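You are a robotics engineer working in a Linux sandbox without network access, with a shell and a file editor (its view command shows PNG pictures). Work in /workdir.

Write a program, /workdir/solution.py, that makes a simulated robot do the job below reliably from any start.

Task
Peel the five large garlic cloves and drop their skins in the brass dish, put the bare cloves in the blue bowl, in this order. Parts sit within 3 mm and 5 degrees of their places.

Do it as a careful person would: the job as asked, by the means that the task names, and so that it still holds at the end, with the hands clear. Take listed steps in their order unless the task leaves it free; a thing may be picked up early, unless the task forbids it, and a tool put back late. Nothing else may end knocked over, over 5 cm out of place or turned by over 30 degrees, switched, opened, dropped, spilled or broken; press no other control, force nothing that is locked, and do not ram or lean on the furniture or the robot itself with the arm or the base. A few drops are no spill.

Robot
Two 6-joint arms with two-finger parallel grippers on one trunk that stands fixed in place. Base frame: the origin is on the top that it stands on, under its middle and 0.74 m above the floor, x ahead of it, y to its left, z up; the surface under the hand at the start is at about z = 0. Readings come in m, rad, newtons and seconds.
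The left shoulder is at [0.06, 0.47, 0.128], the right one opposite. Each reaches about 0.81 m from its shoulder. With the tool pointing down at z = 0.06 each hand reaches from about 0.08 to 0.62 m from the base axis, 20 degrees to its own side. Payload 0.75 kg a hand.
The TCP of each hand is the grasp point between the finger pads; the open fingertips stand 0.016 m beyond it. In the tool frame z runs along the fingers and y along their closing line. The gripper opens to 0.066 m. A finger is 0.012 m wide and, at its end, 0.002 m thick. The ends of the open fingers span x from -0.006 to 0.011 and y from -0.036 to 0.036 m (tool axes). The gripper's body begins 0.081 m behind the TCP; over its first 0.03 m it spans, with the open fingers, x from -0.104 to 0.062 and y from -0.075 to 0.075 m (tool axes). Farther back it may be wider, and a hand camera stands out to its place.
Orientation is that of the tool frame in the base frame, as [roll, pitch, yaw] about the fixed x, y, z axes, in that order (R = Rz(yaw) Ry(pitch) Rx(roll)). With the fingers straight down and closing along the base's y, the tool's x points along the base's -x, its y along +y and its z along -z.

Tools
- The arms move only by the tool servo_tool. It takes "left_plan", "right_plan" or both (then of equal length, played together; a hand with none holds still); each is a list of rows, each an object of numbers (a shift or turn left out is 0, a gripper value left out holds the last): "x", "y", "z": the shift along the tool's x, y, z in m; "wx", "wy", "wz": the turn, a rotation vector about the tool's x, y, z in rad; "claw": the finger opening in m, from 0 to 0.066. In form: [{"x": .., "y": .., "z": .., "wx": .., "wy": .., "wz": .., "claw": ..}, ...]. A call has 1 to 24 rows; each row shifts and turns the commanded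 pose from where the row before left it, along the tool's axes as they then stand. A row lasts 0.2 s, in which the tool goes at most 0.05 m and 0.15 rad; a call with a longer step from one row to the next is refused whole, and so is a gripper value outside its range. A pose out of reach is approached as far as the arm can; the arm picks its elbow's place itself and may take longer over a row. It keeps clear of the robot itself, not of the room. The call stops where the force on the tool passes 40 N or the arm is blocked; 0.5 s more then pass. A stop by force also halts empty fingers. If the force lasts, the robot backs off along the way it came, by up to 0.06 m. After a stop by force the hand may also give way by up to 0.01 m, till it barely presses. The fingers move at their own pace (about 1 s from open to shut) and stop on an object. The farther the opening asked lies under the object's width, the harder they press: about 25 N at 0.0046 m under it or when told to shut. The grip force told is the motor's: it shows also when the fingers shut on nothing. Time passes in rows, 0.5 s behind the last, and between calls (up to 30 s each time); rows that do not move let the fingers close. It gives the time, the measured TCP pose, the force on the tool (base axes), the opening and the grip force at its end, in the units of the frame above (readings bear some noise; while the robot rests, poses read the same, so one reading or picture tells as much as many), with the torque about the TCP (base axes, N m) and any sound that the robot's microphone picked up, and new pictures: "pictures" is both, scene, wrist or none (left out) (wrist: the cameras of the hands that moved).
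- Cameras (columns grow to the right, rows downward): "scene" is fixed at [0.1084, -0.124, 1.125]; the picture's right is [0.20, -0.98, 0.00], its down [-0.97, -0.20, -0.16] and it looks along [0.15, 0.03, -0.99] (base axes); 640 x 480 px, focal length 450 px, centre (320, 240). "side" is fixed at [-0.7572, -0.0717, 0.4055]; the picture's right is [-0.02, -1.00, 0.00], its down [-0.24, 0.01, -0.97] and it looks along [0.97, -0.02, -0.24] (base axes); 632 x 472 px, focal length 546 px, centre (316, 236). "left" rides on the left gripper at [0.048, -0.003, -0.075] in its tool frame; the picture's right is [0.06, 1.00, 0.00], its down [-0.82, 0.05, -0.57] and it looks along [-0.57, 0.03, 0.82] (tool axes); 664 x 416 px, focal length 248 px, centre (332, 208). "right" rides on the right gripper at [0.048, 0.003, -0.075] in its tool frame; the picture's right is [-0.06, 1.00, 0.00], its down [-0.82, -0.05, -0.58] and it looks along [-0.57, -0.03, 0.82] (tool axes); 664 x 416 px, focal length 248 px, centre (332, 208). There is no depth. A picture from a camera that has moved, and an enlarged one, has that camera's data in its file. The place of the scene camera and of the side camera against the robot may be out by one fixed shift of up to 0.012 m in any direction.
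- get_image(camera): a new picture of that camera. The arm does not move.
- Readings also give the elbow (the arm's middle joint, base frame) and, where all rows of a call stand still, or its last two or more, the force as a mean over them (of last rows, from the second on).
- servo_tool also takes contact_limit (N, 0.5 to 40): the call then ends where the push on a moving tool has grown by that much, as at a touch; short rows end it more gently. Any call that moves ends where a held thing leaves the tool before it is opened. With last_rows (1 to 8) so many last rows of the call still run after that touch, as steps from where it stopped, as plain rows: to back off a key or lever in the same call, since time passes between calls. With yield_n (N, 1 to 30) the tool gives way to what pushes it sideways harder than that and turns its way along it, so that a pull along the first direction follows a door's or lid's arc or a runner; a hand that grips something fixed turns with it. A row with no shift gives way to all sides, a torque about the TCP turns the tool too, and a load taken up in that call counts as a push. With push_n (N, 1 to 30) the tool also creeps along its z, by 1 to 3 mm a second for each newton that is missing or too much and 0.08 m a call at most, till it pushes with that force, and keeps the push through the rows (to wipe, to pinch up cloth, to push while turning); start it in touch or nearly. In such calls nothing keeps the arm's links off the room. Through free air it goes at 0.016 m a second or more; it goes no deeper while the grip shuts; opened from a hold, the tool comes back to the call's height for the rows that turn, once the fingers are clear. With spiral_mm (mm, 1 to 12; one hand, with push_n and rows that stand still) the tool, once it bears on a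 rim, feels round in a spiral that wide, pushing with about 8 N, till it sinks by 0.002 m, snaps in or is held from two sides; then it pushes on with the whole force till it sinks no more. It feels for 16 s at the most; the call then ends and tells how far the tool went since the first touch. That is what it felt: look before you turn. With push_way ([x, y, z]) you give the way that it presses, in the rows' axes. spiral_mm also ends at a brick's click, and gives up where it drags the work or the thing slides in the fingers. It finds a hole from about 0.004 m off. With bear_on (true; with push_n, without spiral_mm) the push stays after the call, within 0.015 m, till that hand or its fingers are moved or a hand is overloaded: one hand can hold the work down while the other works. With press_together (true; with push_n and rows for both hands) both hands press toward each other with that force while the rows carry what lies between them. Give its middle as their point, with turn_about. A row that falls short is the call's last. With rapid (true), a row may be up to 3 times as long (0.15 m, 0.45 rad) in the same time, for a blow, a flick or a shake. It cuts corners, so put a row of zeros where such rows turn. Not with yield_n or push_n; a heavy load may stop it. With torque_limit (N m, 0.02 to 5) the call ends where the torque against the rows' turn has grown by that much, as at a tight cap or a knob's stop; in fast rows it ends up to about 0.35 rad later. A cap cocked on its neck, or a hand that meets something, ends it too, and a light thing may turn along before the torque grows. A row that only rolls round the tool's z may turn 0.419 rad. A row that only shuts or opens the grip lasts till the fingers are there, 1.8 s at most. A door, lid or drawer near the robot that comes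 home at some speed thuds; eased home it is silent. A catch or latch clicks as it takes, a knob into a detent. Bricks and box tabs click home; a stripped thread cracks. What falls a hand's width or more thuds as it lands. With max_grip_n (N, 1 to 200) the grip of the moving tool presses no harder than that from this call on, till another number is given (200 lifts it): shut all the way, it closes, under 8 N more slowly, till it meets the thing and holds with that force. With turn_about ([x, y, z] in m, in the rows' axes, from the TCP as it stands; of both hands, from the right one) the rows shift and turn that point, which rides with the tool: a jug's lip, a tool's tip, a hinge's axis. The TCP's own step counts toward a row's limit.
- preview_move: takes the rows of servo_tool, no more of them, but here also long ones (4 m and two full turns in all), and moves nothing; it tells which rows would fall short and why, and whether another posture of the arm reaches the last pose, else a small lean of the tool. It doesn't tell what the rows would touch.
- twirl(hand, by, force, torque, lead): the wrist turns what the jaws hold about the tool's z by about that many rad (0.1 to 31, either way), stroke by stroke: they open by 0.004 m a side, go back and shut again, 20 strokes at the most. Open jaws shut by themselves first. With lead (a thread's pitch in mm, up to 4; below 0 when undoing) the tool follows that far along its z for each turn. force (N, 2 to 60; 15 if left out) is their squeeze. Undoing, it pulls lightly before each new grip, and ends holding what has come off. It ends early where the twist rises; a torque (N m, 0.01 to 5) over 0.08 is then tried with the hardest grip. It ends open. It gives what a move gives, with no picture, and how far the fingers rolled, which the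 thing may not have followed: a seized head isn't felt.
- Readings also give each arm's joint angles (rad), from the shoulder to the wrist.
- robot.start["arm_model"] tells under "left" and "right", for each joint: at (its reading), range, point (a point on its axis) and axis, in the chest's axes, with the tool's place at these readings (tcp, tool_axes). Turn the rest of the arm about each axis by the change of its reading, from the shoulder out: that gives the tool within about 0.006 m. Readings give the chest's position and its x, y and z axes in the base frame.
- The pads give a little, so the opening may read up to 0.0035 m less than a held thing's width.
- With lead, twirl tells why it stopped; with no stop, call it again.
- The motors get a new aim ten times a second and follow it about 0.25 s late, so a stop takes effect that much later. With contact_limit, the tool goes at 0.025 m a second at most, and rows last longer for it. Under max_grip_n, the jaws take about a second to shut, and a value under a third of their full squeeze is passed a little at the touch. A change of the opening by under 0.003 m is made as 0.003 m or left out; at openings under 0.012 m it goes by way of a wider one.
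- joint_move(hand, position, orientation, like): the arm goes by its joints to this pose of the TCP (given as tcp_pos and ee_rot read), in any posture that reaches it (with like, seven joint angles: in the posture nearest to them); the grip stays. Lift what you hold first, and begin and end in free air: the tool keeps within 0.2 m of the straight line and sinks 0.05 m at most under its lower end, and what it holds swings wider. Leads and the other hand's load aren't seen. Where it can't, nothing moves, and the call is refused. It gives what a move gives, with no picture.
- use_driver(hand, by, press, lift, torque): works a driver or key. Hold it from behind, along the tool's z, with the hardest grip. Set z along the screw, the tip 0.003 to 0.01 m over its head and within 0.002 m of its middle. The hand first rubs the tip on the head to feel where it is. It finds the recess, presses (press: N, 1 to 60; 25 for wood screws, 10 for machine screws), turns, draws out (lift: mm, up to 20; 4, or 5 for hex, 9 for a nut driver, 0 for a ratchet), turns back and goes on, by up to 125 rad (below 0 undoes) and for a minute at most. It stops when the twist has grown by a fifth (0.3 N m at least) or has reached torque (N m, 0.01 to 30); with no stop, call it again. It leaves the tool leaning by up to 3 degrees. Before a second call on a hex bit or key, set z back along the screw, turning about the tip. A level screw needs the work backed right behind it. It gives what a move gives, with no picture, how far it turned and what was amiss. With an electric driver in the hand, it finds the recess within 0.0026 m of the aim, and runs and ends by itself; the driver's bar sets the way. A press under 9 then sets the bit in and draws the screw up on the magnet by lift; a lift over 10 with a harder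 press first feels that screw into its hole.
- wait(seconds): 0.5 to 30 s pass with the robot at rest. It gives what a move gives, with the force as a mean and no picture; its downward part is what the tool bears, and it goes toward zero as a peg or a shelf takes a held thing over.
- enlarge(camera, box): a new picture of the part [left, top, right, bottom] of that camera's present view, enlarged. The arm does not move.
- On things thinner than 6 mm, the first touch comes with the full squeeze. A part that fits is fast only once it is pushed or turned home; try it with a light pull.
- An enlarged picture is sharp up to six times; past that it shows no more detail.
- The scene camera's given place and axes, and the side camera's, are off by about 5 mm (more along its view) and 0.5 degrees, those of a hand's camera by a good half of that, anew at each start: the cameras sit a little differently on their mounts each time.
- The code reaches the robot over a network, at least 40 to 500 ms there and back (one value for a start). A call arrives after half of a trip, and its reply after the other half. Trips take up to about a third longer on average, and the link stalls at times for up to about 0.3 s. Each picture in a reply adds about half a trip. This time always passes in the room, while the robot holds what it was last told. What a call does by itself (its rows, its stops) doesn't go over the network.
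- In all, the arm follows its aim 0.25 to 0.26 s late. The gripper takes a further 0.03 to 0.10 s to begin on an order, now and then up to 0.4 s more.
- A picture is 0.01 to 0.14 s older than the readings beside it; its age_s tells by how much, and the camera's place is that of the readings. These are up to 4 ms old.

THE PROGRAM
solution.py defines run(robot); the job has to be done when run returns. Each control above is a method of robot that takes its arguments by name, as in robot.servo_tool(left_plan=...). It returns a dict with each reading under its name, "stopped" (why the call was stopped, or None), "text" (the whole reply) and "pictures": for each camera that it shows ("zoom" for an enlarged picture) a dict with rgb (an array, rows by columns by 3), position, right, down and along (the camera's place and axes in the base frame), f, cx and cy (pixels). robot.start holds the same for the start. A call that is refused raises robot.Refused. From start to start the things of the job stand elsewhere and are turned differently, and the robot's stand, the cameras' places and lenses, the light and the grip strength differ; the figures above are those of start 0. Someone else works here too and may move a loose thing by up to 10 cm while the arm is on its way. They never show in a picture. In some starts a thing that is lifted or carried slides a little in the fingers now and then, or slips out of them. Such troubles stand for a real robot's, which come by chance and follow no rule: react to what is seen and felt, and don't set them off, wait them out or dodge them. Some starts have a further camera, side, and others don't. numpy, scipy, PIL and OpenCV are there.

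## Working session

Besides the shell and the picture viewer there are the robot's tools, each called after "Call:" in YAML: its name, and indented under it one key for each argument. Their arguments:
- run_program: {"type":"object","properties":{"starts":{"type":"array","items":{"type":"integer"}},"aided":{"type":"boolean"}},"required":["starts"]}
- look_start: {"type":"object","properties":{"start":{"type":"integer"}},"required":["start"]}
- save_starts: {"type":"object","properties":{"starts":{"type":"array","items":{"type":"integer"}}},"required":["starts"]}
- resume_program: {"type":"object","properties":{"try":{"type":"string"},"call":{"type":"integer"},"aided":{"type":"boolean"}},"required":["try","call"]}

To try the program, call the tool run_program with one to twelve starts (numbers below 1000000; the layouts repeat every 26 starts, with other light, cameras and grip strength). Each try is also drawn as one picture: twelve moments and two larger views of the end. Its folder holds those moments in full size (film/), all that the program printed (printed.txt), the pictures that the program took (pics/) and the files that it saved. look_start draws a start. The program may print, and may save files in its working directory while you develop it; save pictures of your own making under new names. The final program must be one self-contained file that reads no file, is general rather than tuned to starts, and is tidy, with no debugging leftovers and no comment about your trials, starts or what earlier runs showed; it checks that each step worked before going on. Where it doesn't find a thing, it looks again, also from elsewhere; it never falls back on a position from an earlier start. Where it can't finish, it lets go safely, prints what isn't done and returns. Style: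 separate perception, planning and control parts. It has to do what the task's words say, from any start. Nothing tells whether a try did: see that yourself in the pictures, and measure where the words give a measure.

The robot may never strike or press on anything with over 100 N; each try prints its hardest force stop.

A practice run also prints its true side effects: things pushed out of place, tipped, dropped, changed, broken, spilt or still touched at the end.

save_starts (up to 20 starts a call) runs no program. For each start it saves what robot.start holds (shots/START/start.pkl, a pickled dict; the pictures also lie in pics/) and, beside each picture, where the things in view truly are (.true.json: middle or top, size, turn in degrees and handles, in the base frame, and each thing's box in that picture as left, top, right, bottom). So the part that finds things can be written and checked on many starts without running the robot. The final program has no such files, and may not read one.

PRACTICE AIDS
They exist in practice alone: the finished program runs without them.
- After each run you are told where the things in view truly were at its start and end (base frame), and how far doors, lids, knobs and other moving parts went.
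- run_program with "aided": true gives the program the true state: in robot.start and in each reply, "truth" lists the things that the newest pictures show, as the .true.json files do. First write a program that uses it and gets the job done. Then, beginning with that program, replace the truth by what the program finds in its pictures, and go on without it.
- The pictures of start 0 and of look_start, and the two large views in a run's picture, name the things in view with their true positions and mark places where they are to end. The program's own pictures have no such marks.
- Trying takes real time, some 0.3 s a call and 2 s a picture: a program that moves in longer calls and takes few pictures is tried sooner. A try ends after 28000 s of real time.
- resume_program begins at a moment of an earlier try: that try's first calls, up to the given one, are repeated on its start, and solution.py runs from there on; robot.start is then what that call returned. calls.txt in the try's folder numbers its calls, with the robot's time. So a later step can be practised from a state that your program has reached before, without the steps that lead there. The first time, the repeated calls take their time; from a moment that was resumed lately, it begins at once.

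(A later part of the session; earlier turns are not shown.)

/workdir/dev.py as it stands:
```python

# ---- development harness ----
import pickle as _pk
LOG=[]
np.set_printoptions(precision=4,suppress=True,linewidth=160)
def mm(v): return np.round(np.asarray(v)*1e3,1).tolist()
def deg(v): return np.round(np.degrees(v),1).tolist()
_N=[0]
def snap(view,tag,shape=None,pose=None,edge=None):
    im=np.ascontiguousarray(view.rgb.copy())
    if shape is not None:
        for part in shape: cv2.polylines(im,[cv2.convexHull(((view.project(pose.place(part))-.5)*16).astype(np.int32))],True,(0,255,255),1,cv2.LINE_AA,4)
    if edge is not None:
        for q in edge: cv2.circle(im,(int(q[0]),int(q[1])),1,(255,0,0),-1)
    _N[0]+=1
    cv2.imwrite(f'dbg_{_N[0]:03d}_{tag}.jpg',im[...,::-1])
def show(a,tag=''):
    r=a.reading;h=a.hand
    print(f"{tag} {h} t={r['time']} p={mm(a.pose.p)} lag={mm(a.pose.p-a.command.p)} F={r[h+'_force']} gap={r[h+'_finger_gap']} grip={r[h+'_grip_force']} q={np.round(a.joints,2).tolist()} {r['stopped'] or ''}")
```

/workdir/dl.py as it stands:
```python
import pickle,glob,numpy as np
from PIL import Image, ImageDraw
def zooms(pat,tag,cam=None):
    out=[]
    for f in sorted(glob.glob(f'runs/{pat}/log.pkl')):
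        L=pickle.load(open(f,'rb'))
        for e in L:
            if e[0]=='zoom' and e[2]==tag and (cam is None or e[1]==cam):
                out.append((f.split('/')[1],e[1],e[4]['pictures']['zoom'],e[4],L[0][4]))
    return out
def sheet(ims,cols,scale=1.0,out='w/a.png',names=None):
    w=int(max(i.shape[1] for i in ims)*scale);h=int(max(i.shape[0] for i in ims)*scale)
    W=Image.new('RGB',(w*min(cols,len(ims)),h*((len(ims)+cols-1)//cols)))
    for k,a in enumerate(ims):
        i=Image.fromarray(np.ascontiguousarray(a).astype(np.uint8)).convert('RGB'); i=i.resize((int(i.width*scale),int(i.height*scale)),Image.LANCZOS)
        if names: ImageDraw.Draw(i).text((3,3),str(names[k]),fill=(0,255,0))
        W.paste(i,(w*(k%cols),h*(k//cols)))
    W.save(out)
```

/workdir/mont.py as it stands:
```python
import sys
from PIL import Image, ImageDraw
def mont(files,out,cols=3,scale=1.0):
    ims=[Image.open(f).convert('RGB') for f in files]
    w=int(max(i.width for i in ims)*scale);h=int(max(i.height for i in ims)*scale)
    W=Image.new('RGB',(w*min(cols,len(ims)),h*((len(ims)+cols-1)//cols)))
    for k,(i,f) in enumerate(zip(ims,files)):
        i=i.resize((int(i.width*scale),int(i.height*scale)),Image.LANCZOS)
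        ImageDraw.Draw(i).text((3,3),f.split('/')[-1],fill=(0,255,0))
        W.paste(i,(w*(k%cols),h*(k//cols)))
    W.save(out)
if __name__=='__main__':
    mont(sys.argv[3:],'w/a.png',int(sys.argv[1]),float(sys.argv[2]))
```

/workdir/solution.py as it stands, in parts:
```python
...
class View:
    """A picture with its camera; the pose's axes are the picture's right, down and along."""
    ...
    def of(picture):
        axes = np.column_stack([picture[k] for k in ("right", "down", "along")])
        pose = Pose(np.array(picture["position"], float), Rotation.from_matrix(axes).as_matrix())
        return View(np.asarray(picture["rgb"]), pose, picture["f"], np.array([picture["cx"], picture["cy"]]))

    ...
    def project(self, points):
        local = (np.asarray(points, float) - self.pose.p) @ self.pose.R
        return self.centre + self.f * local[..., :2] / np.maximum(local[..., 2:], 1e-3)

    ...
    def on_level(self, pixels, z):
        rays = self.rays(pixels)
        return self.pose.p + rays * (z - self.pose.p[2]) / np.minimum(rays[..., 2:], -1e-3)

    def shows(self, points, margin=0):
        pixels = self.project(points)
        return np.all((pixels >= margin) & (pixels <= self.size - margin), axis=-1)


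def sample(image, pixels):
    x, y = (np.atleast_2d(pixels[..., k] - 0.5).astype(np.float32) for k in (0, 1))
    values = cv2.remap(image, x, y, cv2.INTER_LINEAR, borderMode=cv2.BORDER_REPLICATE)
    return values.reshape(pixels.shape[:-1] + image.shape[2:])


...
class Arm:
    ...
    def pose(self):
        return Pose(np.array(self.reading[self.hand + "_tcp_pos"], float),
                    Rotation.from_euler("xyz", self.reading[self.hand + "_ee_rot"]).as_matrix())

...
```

```bash
cd /workdir; d=$(ls -d runs/* | tail -1); grep -v '^pull\|^     left' $d/printed.txt | cut -c1-200 | sed 's/ q=.*//'; python3 mont.py 5 0.58 $(ls $d/dbg*.jpg | tail -20)
```

```text
True [-0.6, 2.2, 2.8] [  0.1063   0.1548 105.9235]
True [4.7, -0.1, -1.8] [ 0.0796  0.1466 99.5027]
 left t=4.2 p=[234.3, 183.3, 92.3] lag=[0.5, 3.5, 0.1] F=[-2.3, 3.5, 1.1] gap=0.034 grip=0.0
hover misfit 0.2 moved [0.1, 5.0, 1.5] [-3.3, -0.3, 2.4] in tool: s8 [5.9, 0.2, 76.9] tail [41.1, -3.2, 83.5] axis [ 0.98 -0.09  0.18]
pre misfit 0.2 moved [1.7, -0.3, 0.7] [-2.0, -0.8, -0.1] in tool: s8 [9.3, -2.1, 31.7] tail [44.6, -5.1, 37.9] axis [ 0.98 -0.08  0.17]
at misfit 0.3 moved [0.7, -0.3, 0.3] [-2.1, -1.4, 0.0] in tool: s8 [8.4, -0.5, 11.6] tail [43.8, -3.4, 17.6] axis [ 0.98 -0.08  0.17]
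[0.6, -1.5, -3.2]
True
 left t=16.0 p=[236.0, 184.1, 24.1] lag=[2.2, 3.4, 0.9] F=[-1.4, 3.3, 1.8] gap=0.034 grip=0.1
at misfit 0.3 moved [-0.1, -0.1, 0.2] [-1.6, -1.7, -0.1] in tool: s8 [6.7, 0.1, 8.6] tail [42.1, -2.9, 14.7] axis [ 0.98 -0.08  0.17]
[-0.6, -0.2, -0.2]
  truth []
closed left t=18.4 p=[235.4, 182.9, 23.8] lag=[1.6, 2.2, 0.6] F=[-0.6, 0.9, 1.7] gap=0.0173 grip=10.4
closed left t=19.6 p=[235.4, 182.9, 23.8] lag=[1.6, 2.2, 0.6] F=[-0.7, 1.3, 1.3] gap=0.0173 grip=10.8
held misfit 0.2 moved [-1.0, -0.8, 0.1] [0.2, 0.5, 1.3] in tool: s8 [6.2, 0.6, 8.2] tail [41.4, -3.2, 14.7] axis [ 0.98 -0.11  0.18]
 left t=21.5 p=[232.8, 183.6, 131.6] lag=[-1.0, 2.9, -11.6] F=[0.2, -0.3, -4.7] gap=0.0173 grip=10.6
lifted misfit 0.6 moved [0.2, -0.1, 0.2] [-0.4, 0.8, -0.3] in tool: s8 [6.3, 0.4, 7.8] tail [41.5, -3.2, 14.8] axis [ 0.98 -0.1   0.19]
 left t=23.4 p=[429.9, 120.5, 137.7] lag=[-0.1, 0.5, -2.3] F=[-9.3, 8.3, -2.7] gap=0.0173 grip=11.1
 left t=24.9 p=[431.5, 20.1, 71.5] lag=[1.5, 0.1, 1.5] F=[2.2, -0.9, 2.9] gap=0.0173 grip=10.9
station misfit 0.7 moved [-0.2, 0.0, 0.6] [-0.1, 1.7, 0.4] in tool: s8 [6.8, 0.7, 6.9] tail [41.6, -3.1, 15.0] axis [ 0.97 -0.1   0.22]
 right t=28.1 p=[433.1, -145.0, 205.9] lag=[-5.0, -4.1, -5.7] F=[-7.1, -3.2, -1.9] gap=0.0248 grip=0.0
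 right t=29.2 p=[436.2, -66.3, 128.9] lag=[-1.9, -5.4, -2.7] F=[-6.7, -5.3, -0.7] gap=0.0248 grip=0.0
  truth [('clove ', [432.0, -16.0, 77.0], 66), ('garlic', [430.0, -2.0, 70.0], 66)]
r_far misfit 0.5 moved [4.9, -0.9, 13.3] [-0.9, 1.5, -6.5] in tool: s8 [37.1, 9.3, 80.3] tail [16.2, 4.9, 51.3] axis [-0.58 -0.12 -0.8 ]
r_pre misfit 0.4 moved [-1.2, -0.2, -0.3] [1.4, -1.0, -0.1] in tool: s8 [24.5, -0.6, 59.7] tail [4.2, -0.8, 29.9] axis [-0.56 -0.01 -0.83]
 right t=40.3 p=[433.9, -35.6, 97.9] lag=[1.6, -3.7, -15.7] F=[2.0, 1.6, -3.8] gap=0.0248 grip=0.1
r_at misfit 0.3 moved [-0.3, -1.0, -1.9] [2.0, -0.4, -0.3] in tool: s8 [26.6, 0.7, 39.3] tail [6.5, 0.5, 9.5] axis [-0.56 -0.01 -0.83]
[0.4, 1.0, 3.9]
 right t=40.3 p=[433.9, -35.6, 97.9] lag=[1.6, -3.7, -15.7] F=[2.0, 1.6, -3.8] gap=0.0248 grip=0.1
r_at misfit 0.4 moved [0.1, 0.2, -0.1] [-1.0, 0.2, -0.0] in tool: s8 [26.7, 0.8, 39.4] tail [6.5, 0.5, 9.6] axis [-0.56 -0.01 -0.83]
[0.5, 1.1, 3.8]
 right t=40.3 p=[433.9, -35.6, 97.9] lag=[1.6, -3.7, -15.7] F=[2.0, 1.6, -3.8] gap=0.0248 grip=0.1
r_at misfit 0.4 moved [-0.0, 0.0, -0.0] [-0.4, 0.3, 0.1] in tool: s8 [26.8, 0.8, 39.4] tail [6.4, 0.5, 9.7] axis [-0.57 -0.01 -0.82]
[0.5, 1.1, 3.7]
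  truth [('clove ', [432.0, -16.0, 77.0], 66), ('garlic', [430.0, -2.0, 70.0], 66)]
closed right t=42.4 p=[433.4, -36.5, 97.7] lag=[1.1, -4.6, -15.9] F=[1.2, 1.3, 0.7] gap=0.0029 grip=28.0
 left t=42.4 p=[430.4, 18.8, 71.2] lag=[0.4, -1.2, 1.2] F=[-0.1, -0.7, 2.7] gap=0.0172 grip=10.1
r_closed misfit 0.5 moved [-0.9, -0.9, 0.5] [-1.5, -0.8, -0.7] in tool: s8 [27.1, 0.7, 38.8] tail [7.1, -0.1, 8.9] axis [-0.56 -0.02 -0.83]
l_closed misfit 0.7 moved [-0.0, -0.3, 0.0] [-0.1, 1.1, -0.7] in tool: s8 [7.1, 0.5, 6.9] tail [41.9, -2.8, 15.5] axis [ 0.97 -0.09  0.24]
  truth [('clove ', [430.0, -59.0, 97.0], 65), ('garlic', [430.0, -2.0, 70.0], 66)]
```

View /workdir/w/a.png

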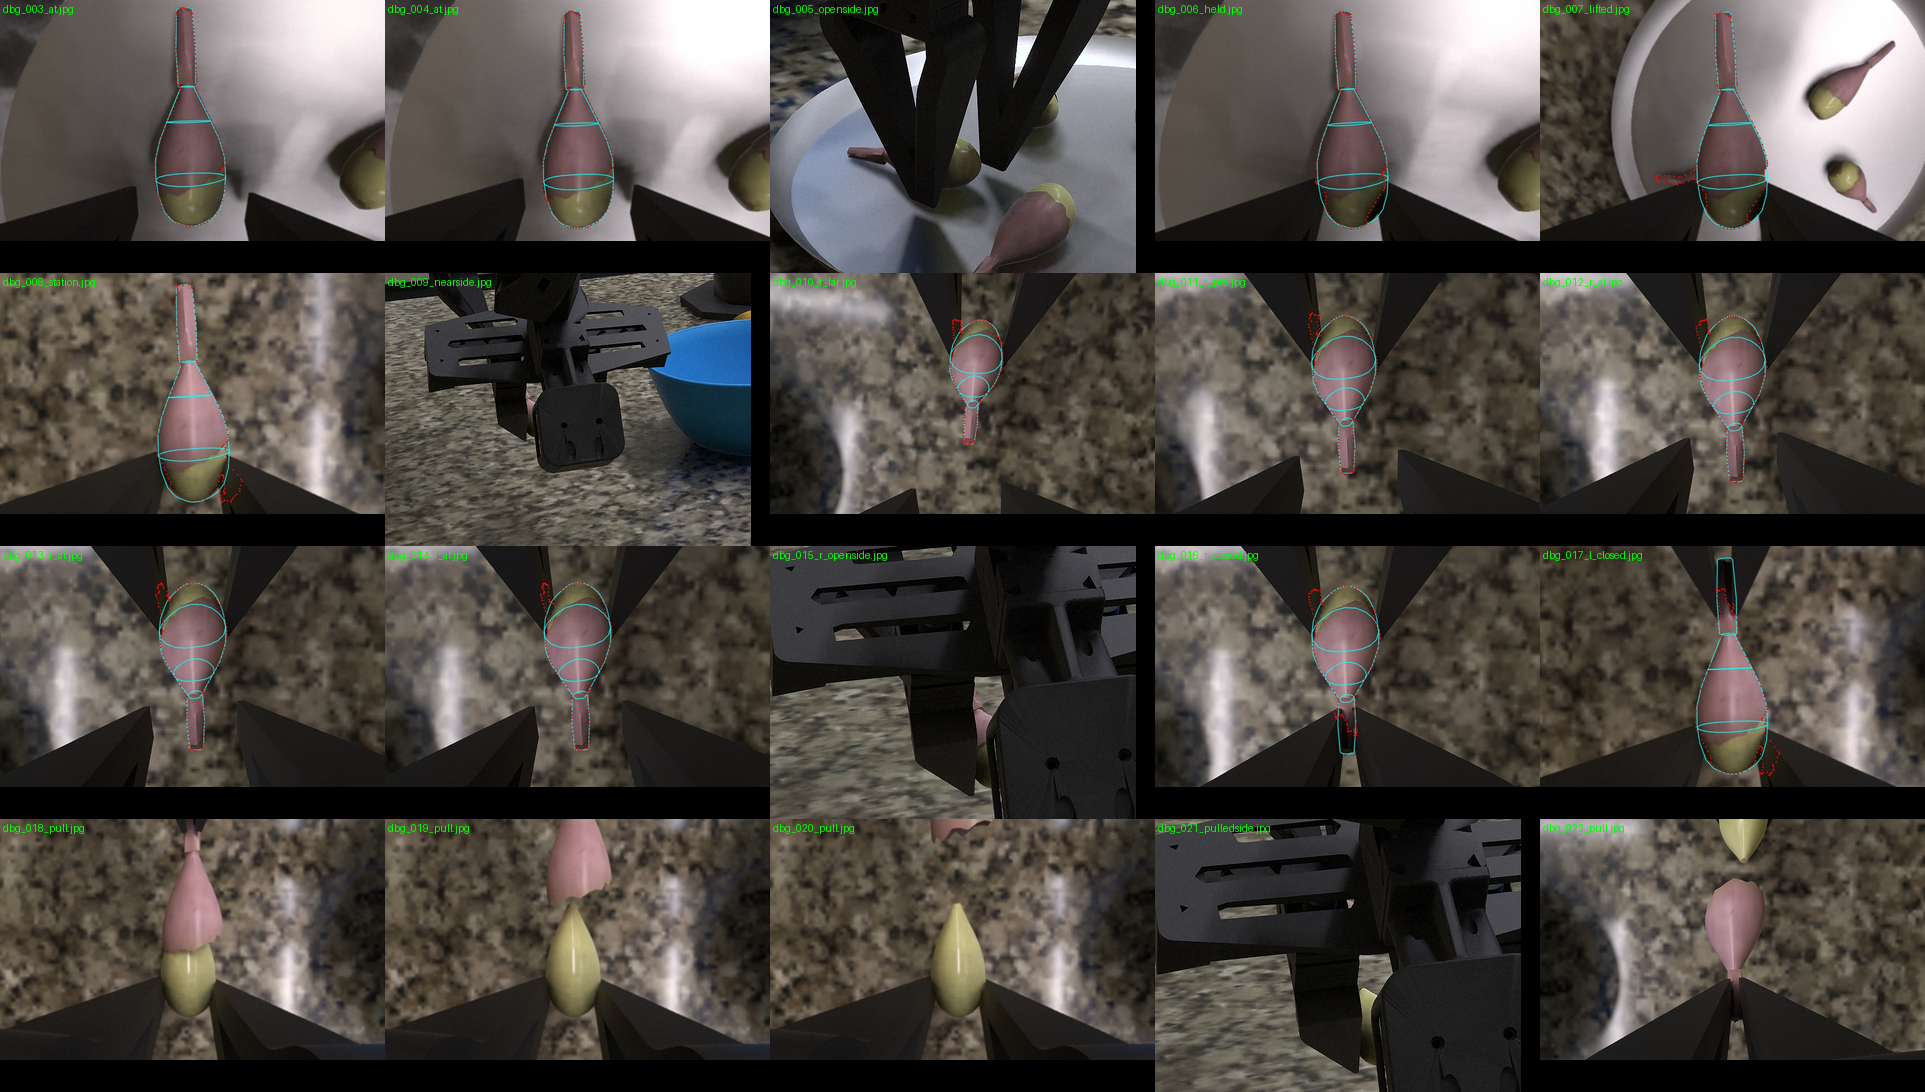

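Call:
save_starts:
  starts: [26,27,28,29,30,31,32,33,34,35,36,37,38,39,40,41,42,43,44,45]

```text
shots/26: start.pkl, pics/000_scene.true.json, pics/000_right.true.json, pics/000_left.true.json, pics/000_side.true.json
shots/27: start.pkl, pics/000_scene.true.json, pics/000_right.true.json, pics/000_left.true.json, pics/000_side.true.json
shots/28: start.pkl, pics/000_scene.true.json, pics/000_right.true.json, pics/000_left.true.json, pics/000_side.true.json
shots/29: start.pkl, pics/000_scene.true.json, pics/000_right.true.json, pics/000_left.true.json, pics/000_side.true.json
shots/30: start.pkl, pics/000_scene.true.json, pics/000_right.true.json, pics/000_left.true.json, pics/000_side.true.json
shots/31: start.pkl, pics/000_scene.true.json, pics/000_right.true.json, pics/000_left.true.json, pics/000_side.true.json
shots/32: start.pkl, pics/000_scene.true.json, pics/000_right.true.json, pics/000_left.true.json, pics/000_side.true.json
shots/33: start.pkl, pics/000_scene.true.json, pics/000_right.true.json, pics/000_left.true.json, pics/000_side.true.json
shots/34: start.pkl, pics/000_scene.true.json, pics/000_right.true.json, pics/000_left.true.json, pics/000_side.true.json
shots/35: start.pkl, pics/000_scene.true.json, pics/000_right.true.json, pics/000_left.true.json, pics/000_side.true.json
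shots/36: start.pkl, pics/000_scene.true.json, pics/000_right.true.json, pics/000_left.true.json, pics/000_side.true.json
shots/37: start.pkl, pics/000_scene.true.json, pics/000_right.true.json, pics/000_left.true.json, pics/000_side.true.json
shots/38: start.pkl, pics/000_scene.true.json, pics/000_right.true.json, pics/000_left.true.json, pics/000_side.true.json
shots/39: start.pkl, pics/000_scene.true.json, pics/000_right.true.json, pics/000_left.true.json, pics/000_side.true.json
shots/40: start.pkl, pics/000_scene.true.json, pics/000_right.true.json, pics/000_left.true.json, pics/000_side.true.json
shots/41: start.pkl, pics/000_scene.true.json, pics/000_right.true.json, pics/000_left.true.json, pics/000_side.true.json
shots/42: start.pkl, pics/000_scene.true.json, pics/000_right.true.json, pics/000_left.true.json, pics/000_side.true.json
shots/43: start.pkl, pics/000_scene.true.json, pics/000_right.true.json, pics/000_left.true.json, pics/000_side.true.json
shots/44: start.pkl, pics/000_scene.true.json, pics/000_right.true.json, pics/000_left.true.json, pics/000_side.true.json
shots/45: start.pkl, pics/000_scene.true.json, pics/000_right.true.json, pics/000_left.true.json, pics/000_side.true.json
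```

Call:
save_starts:
  starts: [46,47,48,49,50,51,56,58,71,77,82,84,97,103,108,110,123,129,134,155]

```text
shots/46: start.pkl, pics/000_scene.true.json, pics/000_right.true.json, pics/000_left.true.json, pics/000_side.true.json
shots/47: start.pkl, pics/000_scene.true.json, pics/000_right.true.json, pics/000_left.true.json, pics/000_side.true.json
shots/48: start.pkl, pics/000_scene.true.json, pics/000_right.true.json, pics/000_left.true.json, pics/000_side.true.json
shots/49: start.pkl, pics/000_scene.true.json, pics/000_right.true.json, pics/000_left.true.json, pics/000_side.true.json
shots/50: start.pkl, pics/000_scene.true.json, pics/000_right.true.json, pics/000_left.true.json, pics/000_side.true.json
shots/51: start.pkl, pics/000_scene.true.json, pics/000_right.true.json, pics/000_left.true.json, pics/000_side.true.json
shots/56: start.pkl, pics/000_scene.true.json, pics/000_right.true.json, pics/000_left.true.json, pics/000_side.true.json
shots/58: start.pkl, pics/000_scene.true.json, pics/000_right.true.json, pics/000_left.true.json, pics/000_side.true.json
shots/71: start.pkl, pics/000_scene.true.json, pics/000_right.true.json, pics/000_left.true.json, pics/000_side.true.json
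shots/77: start.pkl, pics/000_scene.true.json, pics/000_right.true.json, pics/000_left.true.json, pics/000_side.true.json
shots/82: start.pkl, pics/000_scene.true.json, pics/000_right.true.json, pics/000_left.true.json, pics/000_side.true.json
shots/84: start.pkl, pics/000_scene.true.json, pics/000_right.true.json, pics/000_left.true.json, pics/000_side.true.json
shots/97: start.pkl, pics/000_scene.true.json, pics/000_right.true.json, pics/000_left.true.json, pics/000_side.true.json
shots/103: start.pkl, pics/000_scene.true.json, pics/000_right.true.json, pics/000_left.true.json, pics/000_side.true.json
shots/108: start.pkl, pics/000_scene.true.json, pics/000_right.true.json, pics/000_left.true.json, pics/000_side.true.json
shots/110: start.pkl, pics/000_scene.true.json, pics/000_right.true.json, pics/000_left.true.json, pics/000_side.true.json
shots/123: start.pkl, pics/000_scene.true.json, pics/000_right.true.json, pics/000_left.true.json, pics/000_side.true.json
shots/129: start.pkl, pics/000_scene.true.json, pics/000_right.true.json, pics/000_left.true.json, pics/000_side.true.json
shots/134: start.pkl, pics/000_scene.true.json, pics/000_right.true.json, pics/000_left.true.json, pics/000_side.true.json
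shots/155: start.pkl, pics/000_scene.true.json, pics/000_right.true.json, pics/000_left.true.json, pics/000_side.true.json
```

```bash
cd /workdir
python3 - <<'EOF'
exec(''.join(open(f'src/{n}.py').read() for n in('a_head','b_shapes','c_vision')))
from dl import *
np.set_printoptions(precision=3,suppress=True)
st=pickle.load(open('shots/0/start.pkl','rb')); v=View.of(st['pictures']['scene'])
print(v.on_level([[107,50],[578,143],[540,433],[24,320]],0))
ids=sorted(int(f.split('/')[1]) for f in glob.glob('shots/*/start.pkl')); ims=[];nm=[]
g=np.stack(np.meshgrid(np.arange(0.7,-0.2,-0.004),np.arange(0.7,-0.7,-0.004),[0.01],indexing='ij'),-1)[:,:,0]
for i in ids[26:]:
    st=pickle.load(open(f'shots/{i}/start.pkl','rb')); v=View.of(st['pictures']['scene'])
    ims.append(sample(v.rgb,v.project(g))*v.shows(g)[...,None]); nm.append(f"{i} {v.pose.p.round(2)} {len(st['pictures'])}")
sheet(ims,7,0.8,names=nm)
EOF
```

```text
[[ 0.679  0.583  0.   ]
 [ 0.672 -0.698  0.   ]
 [-0.064 -0.691  0.   ]
 [-0.058  0.585  0.   ]]
```

View /workdir/w/a.png

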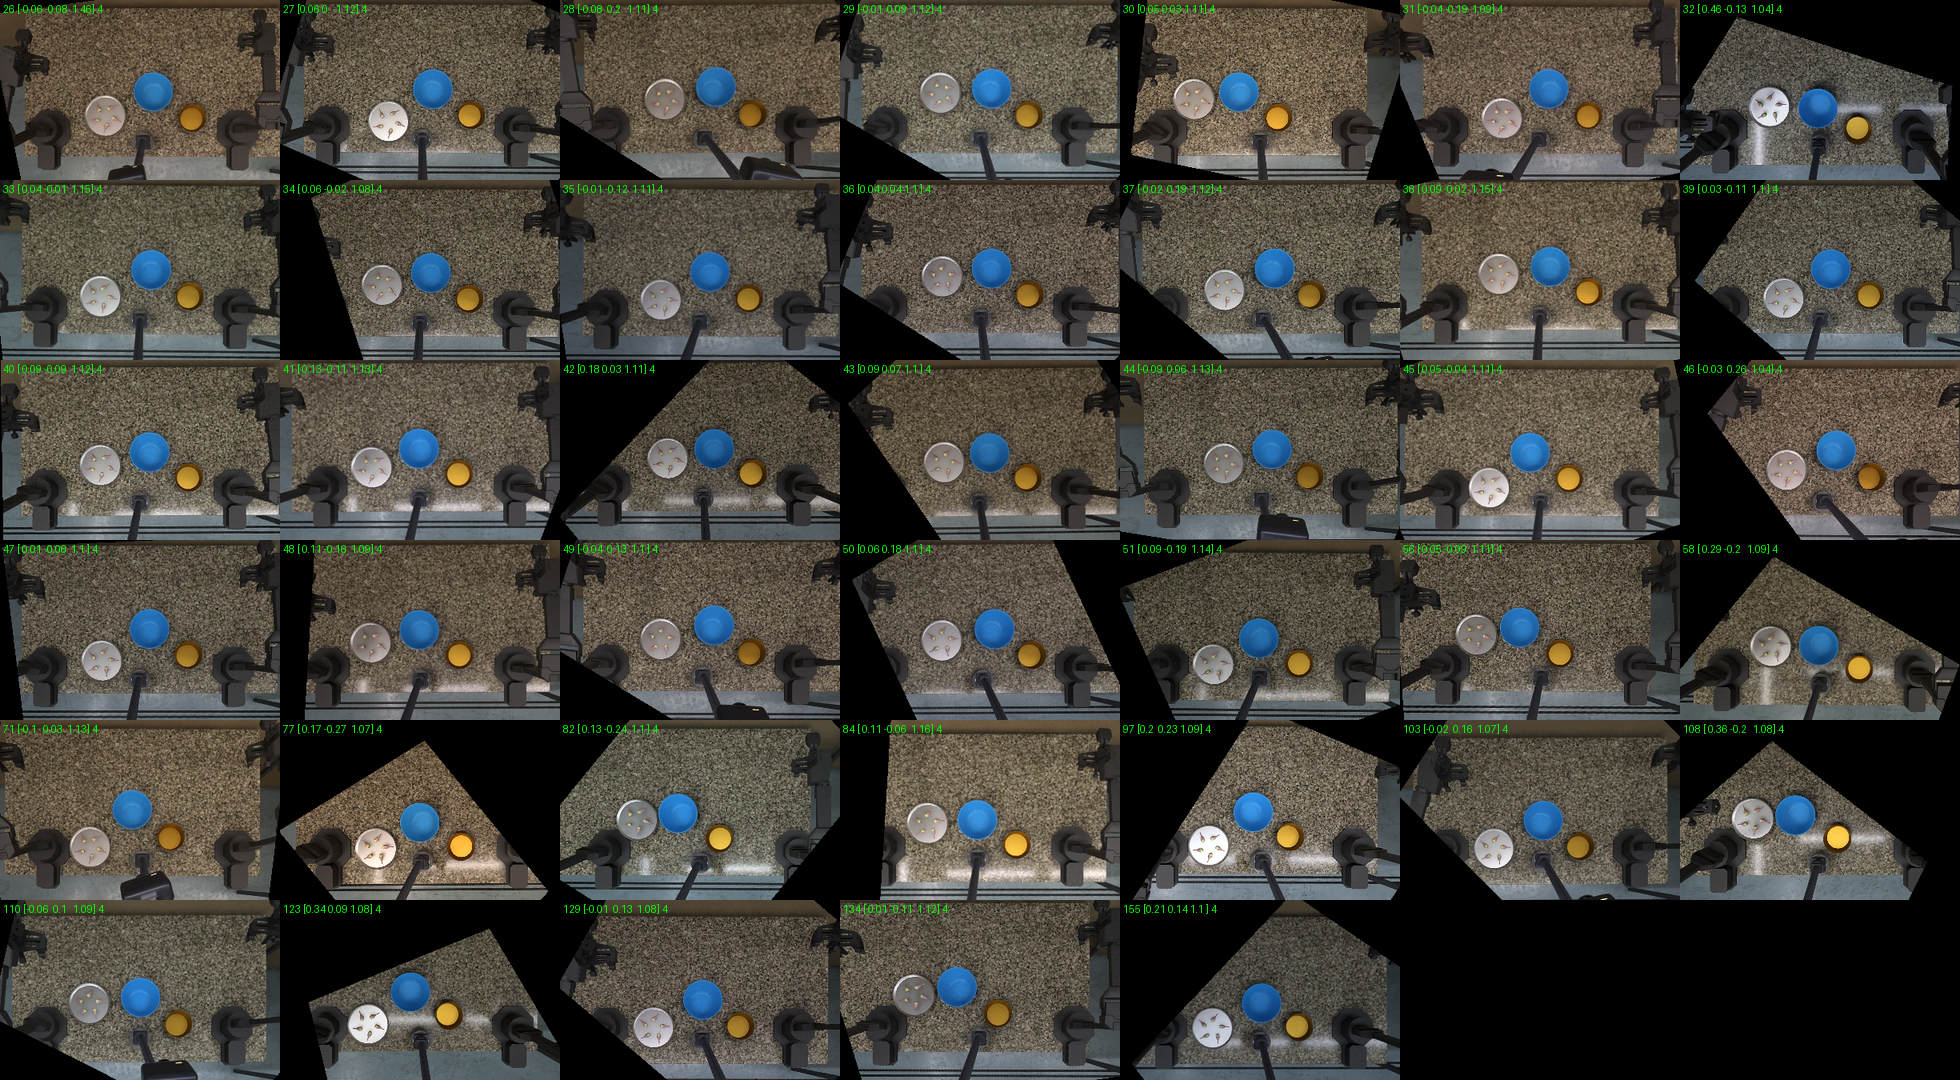

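```bash
cd /workdir && ls && cat src/a_head.py src/b_shapes.py
```

```text
base0.py
dev.py
dl.py
exp.py
fitfing.py
fitshape.py
fitshape2.py
mont.py
pics
runs
shots
solution.py
src
start0
vis0.py
w
"""Peel five garlic cloves with two arms.

The left hand holds a clove by its bare root end, the right hand pinches the skin's tail, draws the
skin off and drops it in the brass dish. The bare cloves wait on the plate until all skins are in
the dish, and then go into the blue bowl.

The fixed camera tells roughly where things are. Each grip is then guided by the camera of the hand
that grips, by fitting the clove's outline, because the joint readings are too coarse for it.
"""
from dataclasses import dataclass, replace

import cv2
import numpy as np
from scipy import ndimage
from scipy.optimize import least_squares
from scipy.spatial.transform import Rotation

UP = np.array([0.0, 0.0, 1.0])


class Trouble(Exception):
    """A step did not work; the message says which."""


# ======================================================================================
# Geometry
# ======================================================================================

def unit(v):
    return np.asarray(v, float) / np.linalg.norm(v)


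def turn(rotvec):
    return Rotation.from_rotvec(rotvec).as_matrix()


def turn_of(matrix):
    return Rotation.from_matrix(matrix).as_rotvec()


def heading(azimuth):
    return np.array([np.cos(azimuth), np.sin(azimuth), 0.0])


def azimuth_of(v):
    return float(np.arctan2(v[1], v[0]))


def wrapped(angle):
    return (angle + np.pi) % (2 * np.pi) - np.pi


def at_height(p, z):
    return np.array([p[0], p[1], z])


def apart(a, b):
    """Distance seen from above."""
    return float(np.hypot(a[0] - b[0], a[1] - b[1]))


@dataclass(frozen=True)
class Pose:
    p: np.ndarray
    R: np.ndarray

    def __matmul__(self, other):
        return Pose(self.p + self.R @ other.p, self.R @ other.R)

    def inverse(self):
        return Pose(-self.R.T @ self.p, self.R.T)

    def place(self, points):
        return np.asarray(points, float) @ self.R.T + self.p

    def shifted(self, by):
        return Pose(self.p + by, self.R)


def tool_axes(azimuth, lean=0.0):
    """Fingers down, the camera side facing `azimuth`; with `lean` the fingers point that way too."""
    x = heading(azimuth)
    return np.column_stack([x, np.cross(-UP, x), -UP]) @ turn([0.0, lean, 0.0])


# ======================================================================================
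# Shapes of the things and of the fingers
# ======================================================================================

def rings(profile, section):
    """Points of a body along x, from (station, radius) in mm and a section's Fourier terms."""
    angle = np.arange(20) * np.pi / 10
    bulge = 1 + sum(c * np.cos(k * angle) + s * np.sin(k * angle) for k, c, s in section)
    return 1e-3 * np.array([[x, r * b * np.sin(a), r * b * np.cos(a)]
                            for x, r in profile for a, b in zip(angle, bulge)])


# A clove's frame starts at its root end; x runs to the tail and z is up while it lies.
SECTION = ((2, -0.055, 0.055), (3, 0.06, 0.005))
ROOT_END = rings(((-0.1, 3.5), (1.5, 6.15), (4, 7.9), (8.5, 9.1), (13, 9.4)), SECTION)
FLESH_TIP = rings(((13, 9.3), (18.5, 8.6), (23.5, 7.0), (28, 4.9), (35.5, 1.0)), SECTION)
SKIN_BELLY = rings(((13, 9.45), (18.5, 9.08), (23.5, 7.56), (28, 5.47)), SECTION)
SKIN_NECK = rings(((28, 5.47), (33, 2.7), (36.2, 1.46)), SECTION)
TAIL = np.vstack([rings(((36.2, 2.25),), ((2, 0.11, 0.16),)), rings(((44, 1.7),), ((2, -0.4, 0.05),)),
                  rings(((51.9, 1.47),), ((2, -0.22, -0.05),))])
SHAPES = {"whole": (ROOT_END, SKIN_BELLY, SKIN_NECK, TAIL),
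          "bare": (ROOT_END, FLESH_TIP),
          "skin": (SKIN_BELLY, SKIN_NECK, TAIL)}
LYING_DROOP = np.radians(11.3)

TIP_Z = 0.0155                      # the fingertips' end, in the tool frame
TIP_NEAR, TIP_FAR = 0.0089, -0.0012  # their corners along the tool's x


def fingertip_edges(gap):
    """Points on the outline of both fingertips as the hand's camera sees it, and their tangents."""
    points, tangents = [], []
    for side in (-1, 1):
        y = gap / 2 - 0.0001
        corners = np.array([[TIP_NEAR + 0.0026, y + 0.0084, TIP_Z - 0.014], [TIP_NEAR, y + 0.0015, TIP_Z],
                            [TIP_NEAR, y, TIP_Z], [TIP_FAR, y, TIP_Z],
                            [TIP_FAR - 0.0049, y + 0.00135, TIP_Z - 0.014]]) * [1, side, 1]
        for a, b, count in zip(corners, corners[1:], (14, 2, 8, 14)):
            points.append(a + np.linspace(0.15, 0.85, count)[:, None] * (b - a))
            tangents.append(np.tile(unit(a - b) * side, (count, 1)))
    return np.vstack(points), np.vstack(tangents)
```

```bash
cd /workdir && cat src/c_vision.py
```

```text
# ======================================================================================
# Perception
# ======================================================================================

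@dataclass(frozen=True)
class View:
    """A picture with its camera; the pose's axes are the picture's right, down and along."""
    rgb: np.ndarray
    pose: Pose
    f: float
    centre: np.ndarray

    @staticmethod
    def of(picture):
        axes = np.column_stack([picture[k] for k in ("right", "down", "along")])
        pose = Pose(np.array(picture["position"], float), Rotation.from_matrix(axes).as_matrix())
        return View(np.asarray(picture["rgb"]), pose, picture["f"], np.array([picture["cx"], picture["cy"]]))

    @property
    def size(self):
        return np.array(self.rgb.shape[1::-1])

    def depth(self, points):
        return (points - self.pose.p) @ self.pose.R[:, 2]

    def project(self, points):
        local = (np.asarray(points, float) - self.pose.p) @ self.pose.R
        return self.centre + self.f * local[..., :2] / np.maximum(local[..., 2:], 1e-3)

    def rays(self, pixels):
        flat = (np.asarray(pixels, float) - self.centre) / self.f
        return np.concatenate([flat, np.ones_like(flat[..., :1])], -1) @ self.pose.R.T

    def on_level(self, pixels, z):
        rays = self.rays(pixels)
        return self.pose.p + rays * (z - self.pose.p[2]) / np.minimum(rays[..., 2:], -1e-3)

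    def shows(self, points, margin=0):
        pixels = self.project(points)
        return np.all((pixels >= margin) & (pixels <= self.size - margin), axis=-1)


def sample(image, pixels):
    x, y = (np.atleast_2d(pixels[..., k] - 0.5).astype(np.float32) for k in (0, 1))
    values = cv2.remap(image, x, y, cv2.INTER_LINEAR, borderMode=cv2.BORDER_REPLICATE)
    return values.reshape(pixels.shape[:-1] + image.shape[2:])


def blurred(rgb, sigma):
    return cv2.GaussianBlur(rgb.astype(np.float32), (0, 0), sigma)


def chroma(rgb, sigma=1.2):
    """Per pixel: log(red / green), log(green / blue) and brightness."""
    smooth = blurred(rgb, sigma)
    log = np.log(smooth + 6)
    return np.dstack([log[..., 0] - log[..., 1], log[..., 1] - log[..., 2], smooth.mean(2)])


def counter_tint(view):
    """How the counter looks to this camera. All colours are judged against it."""
    grid = np.array([[x, y, 0.0] for x in np.arange(0.0, 0.56, 0.008) for y in np.arange(-0.5, 0.5, 0.008)])
    values = sample(chroma(view.rgb), view.project(grid[view.shows(grid)]))
    return np.median(values[values[:, 2] > 0.6 * np.percentile(values[:, 2], 75)], axis=0)


def morph(mask, operation, size):
    disc = cv2.getStructuringElement(cv2.MORPH_ELLIPSE, (size, size))
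    return cv2.morphologyEx(mask.astype(np.uint8), operation, disc) > 0


class Colours:
    """Masks of the materials in one picture."""

    def __init__(self, view, tint):
        values = chroma(view.rgb)
        red, yellow = values[..., 0] - tint[0], values[..., 1] - tint[1]
        self.dark = values[..., 2] < 0.5 * tint[2]
        lit = values[..., 2] > 0.25 * tint[2]
        self.blue = (red < -0.3) & (yellow < -0.2)
        self.brass = (yellow > 0.5) & (red > 0.05)
        self.skin = (red - 0.4 * yellow > 0.125) & (red > 0.05) & lit
        self.flesh = (yellow - red > 0.11) & (yellow > 0.08) & (yellow < 0.45) & lit


def outline_points(view, mask, dark, count=150):
    """Sub-pixel points on a blob's edge, denser where it bends, and which may be a finger's edge."""
    contours, _ = cv2.findContours(mask.astype(np.uint8), cv2.RETR_EXTERNAL, cv2.CHAIN_APPROX_NONE)
    edge = ndimage.gaussian_filter1d(max(contours, key=len)[:, 0] + 0.5, 1.5, axis=0, mode="wrap")
    along = ndimage.gaussian_filter1d(edge, 3.0, axis=0, order=1, mode="wrap")
    outward = np.c_[-along[:, 1], along[:, 0]] / (np.linalg.norm(along, axis=1)[:, None] + 1e-9)
    share = np.cumsum(np.linalg.norm(outward - np.roll(outward, 1, 0), axis=1) + 25 / len(edge))
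    keep = np.unique(np.searchsorted(share, np.linspace(0, share[-1], count, endpoint=False)))
    edge, outward = edge[keep], outward[keep]
    steps = np.arange(-3, 4.01, 0.5)
    profile = sample(blurred(view.rgb, 0.8), edge[:, None] + steps[:, None] * outward[:, None])
    change = profile[:, 2:] - profile[:, :-2]
    grey = change.mean(2)
    weight = (grey ** 2 + 9 * ((change - grey[..., None]) ** 2).sum(2)) ** 2 + 1e-9
    beyond = edge + 4 * outward
    inside = np.all((beyond > 1) & (beyond < view.size - 1), axis=1)
    edge = edge + outward * (weight @ steps[1:-1] / weight.sum(1))[:, None]
    return edge[inside], sample(dark.astype(np.float32), beyond)[inside] > 0.5


def distance_to_outline(pixels, view, shape, pose):
    """Signed distance in pixels to the outline of a shape that is made of convex parts."""
    distances = []
    for part in shape:
        corners = view.project(pose.place(part))
        hull = corners[cv2.convexHull(corners.astype(np.float32), returnPoints=False)[:, 0]]
        side = np.roll(hull, -1, 0) - hull
        normal = np.c_[side[:, 1], -side[:, 0]] / (np.linalg.norm(side, axis=1)[:, None] + 1e-12)
        distances.append((pixels @ normal.T - (normal * hull).sum(1)).max(1))
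    return np.min(distances, axis=0)


def fit_shape(view, edge, doubtful, shape, guess, expected, turn_doubt, depth_doubt):
    """The pose whose outline lies on the edge points, and the misfit in m.

    `expected` is what is known beforehand: its axes within `turn_doubt` (rad, about each of them)
    and its distance from the camera within `depth_doubt` (m).
    """
    pivot = np.array([0.02, 0.0, 0.0])
    depth = view.depth(expected.place(pivot))
    mm_per_pixel = 1e3 * depth / view.f

    def pose_of(x):
        R = expected.R @ turn(x[3:] * 0.05)
        return Pose(guess.place(pivot) + view.pose.R @ x[:3] * 1e-3 - R @ pivot, R)

    def residuals(x, used, scale):
        pose = pose_of(x)
        off = distance_to_outline(edge[used], view, shape, pose) * mm_per_pixel / scale
        prior = np.r_[x[3:] * 0.05 / turn_doubt, (view.depth(pose.place(pivot)) - depth) / depth_doubt]
        return np.r_[np.sign(off) * np.sqrt(np.log1p(off ** 2)), 1.5 * prior]

    x = np.r_[np.zeros(3), turn_of(expected.R.T @ guess.R) / 0.05]
    used = ~doubtful if np.mean(doubtful) < 0.6 else np.ones_like(doubtful)
    for scale in (2.0, 0.7, 0.3):
        x = x + least_squares(lambda d: residuals(x + d, used, scale), np.zeros(6), max_nfev=25, ftol=1e-4).x
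        off = distance_to_outline(edge, view, shape, pose_of(x)) * mm_per_pixel
        used = ~doubtful | (off > -0.6)
    return pose_of(x), 1e-3 * np.percentile(np.abs(off[used]), 75)


def fit_mount(view, gap):
    """Corrects a hand camera's pose (in the tool frame) so that the fingertips lie where it sees them."""
    points, tangents = fingertip_edges(gap)
    across = view.project(points + 1e-3 * tangents) - view.project(points)
    outward = np.c_[across[:, 1], -across[:, 0]] / np.linalg.norm(across, axis=1)[:, None]
    grey = blurred(view.rgb, 1.0).mean(2)
    light = np.log(grey + 8)
    offset = np.zeros(3)
    for span, step, reach in ((0.012, 0.0008, 4), (0.001, 0.0002, 2)):
        axis = np.arange(-span, span + 1e-9, step)
        offsets = offset + np.stack(np.meshgrid(axis, axis, axis), -1).reshape(-1, 3)
        pixels = view.project(points + offsets[:, None])
        contrast = sample(light, pixels + reach * outward) - sample(light, pixels - reach * outward)
        scores = np.clip(contrast, -0.3, 0.7).mean(1)
        offset = offsets[scores.argmax()]
    steps = np.arange(-5, 5.1, 0.5)
    pixels = view.project(points + offset)
    profile = sample(grey, pixels[:, None] + steps[:, None] * outward[:, None])
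    weight = np.maximum(profile[:, 2:] - profile[:, :-2], 0) ** 4 + 1e-9
    seen = pixels + outward * (weight @ steps[1:-1] / weight.sum(1))[:, None]

    def mount_of(x):
        return Pose(view.pose.p - offset - 1e-3 * x[:3], view.pose.R @ turn([0, 0, 0.01 * x[3]]))

    def residuals(x):
        return np.r_[((seen - replace(view, pose=mount_of(x)).project(points)) * outward).sum(1), 0.3 * x]

    fit = least_squares(residuals, np.zeros(4), loss="cauchy", f_scale=0.7)
    return mount_of(fit.x), scores.max() > 0.3 and np.median(np.abs(fit.fun)) < 0.8
```

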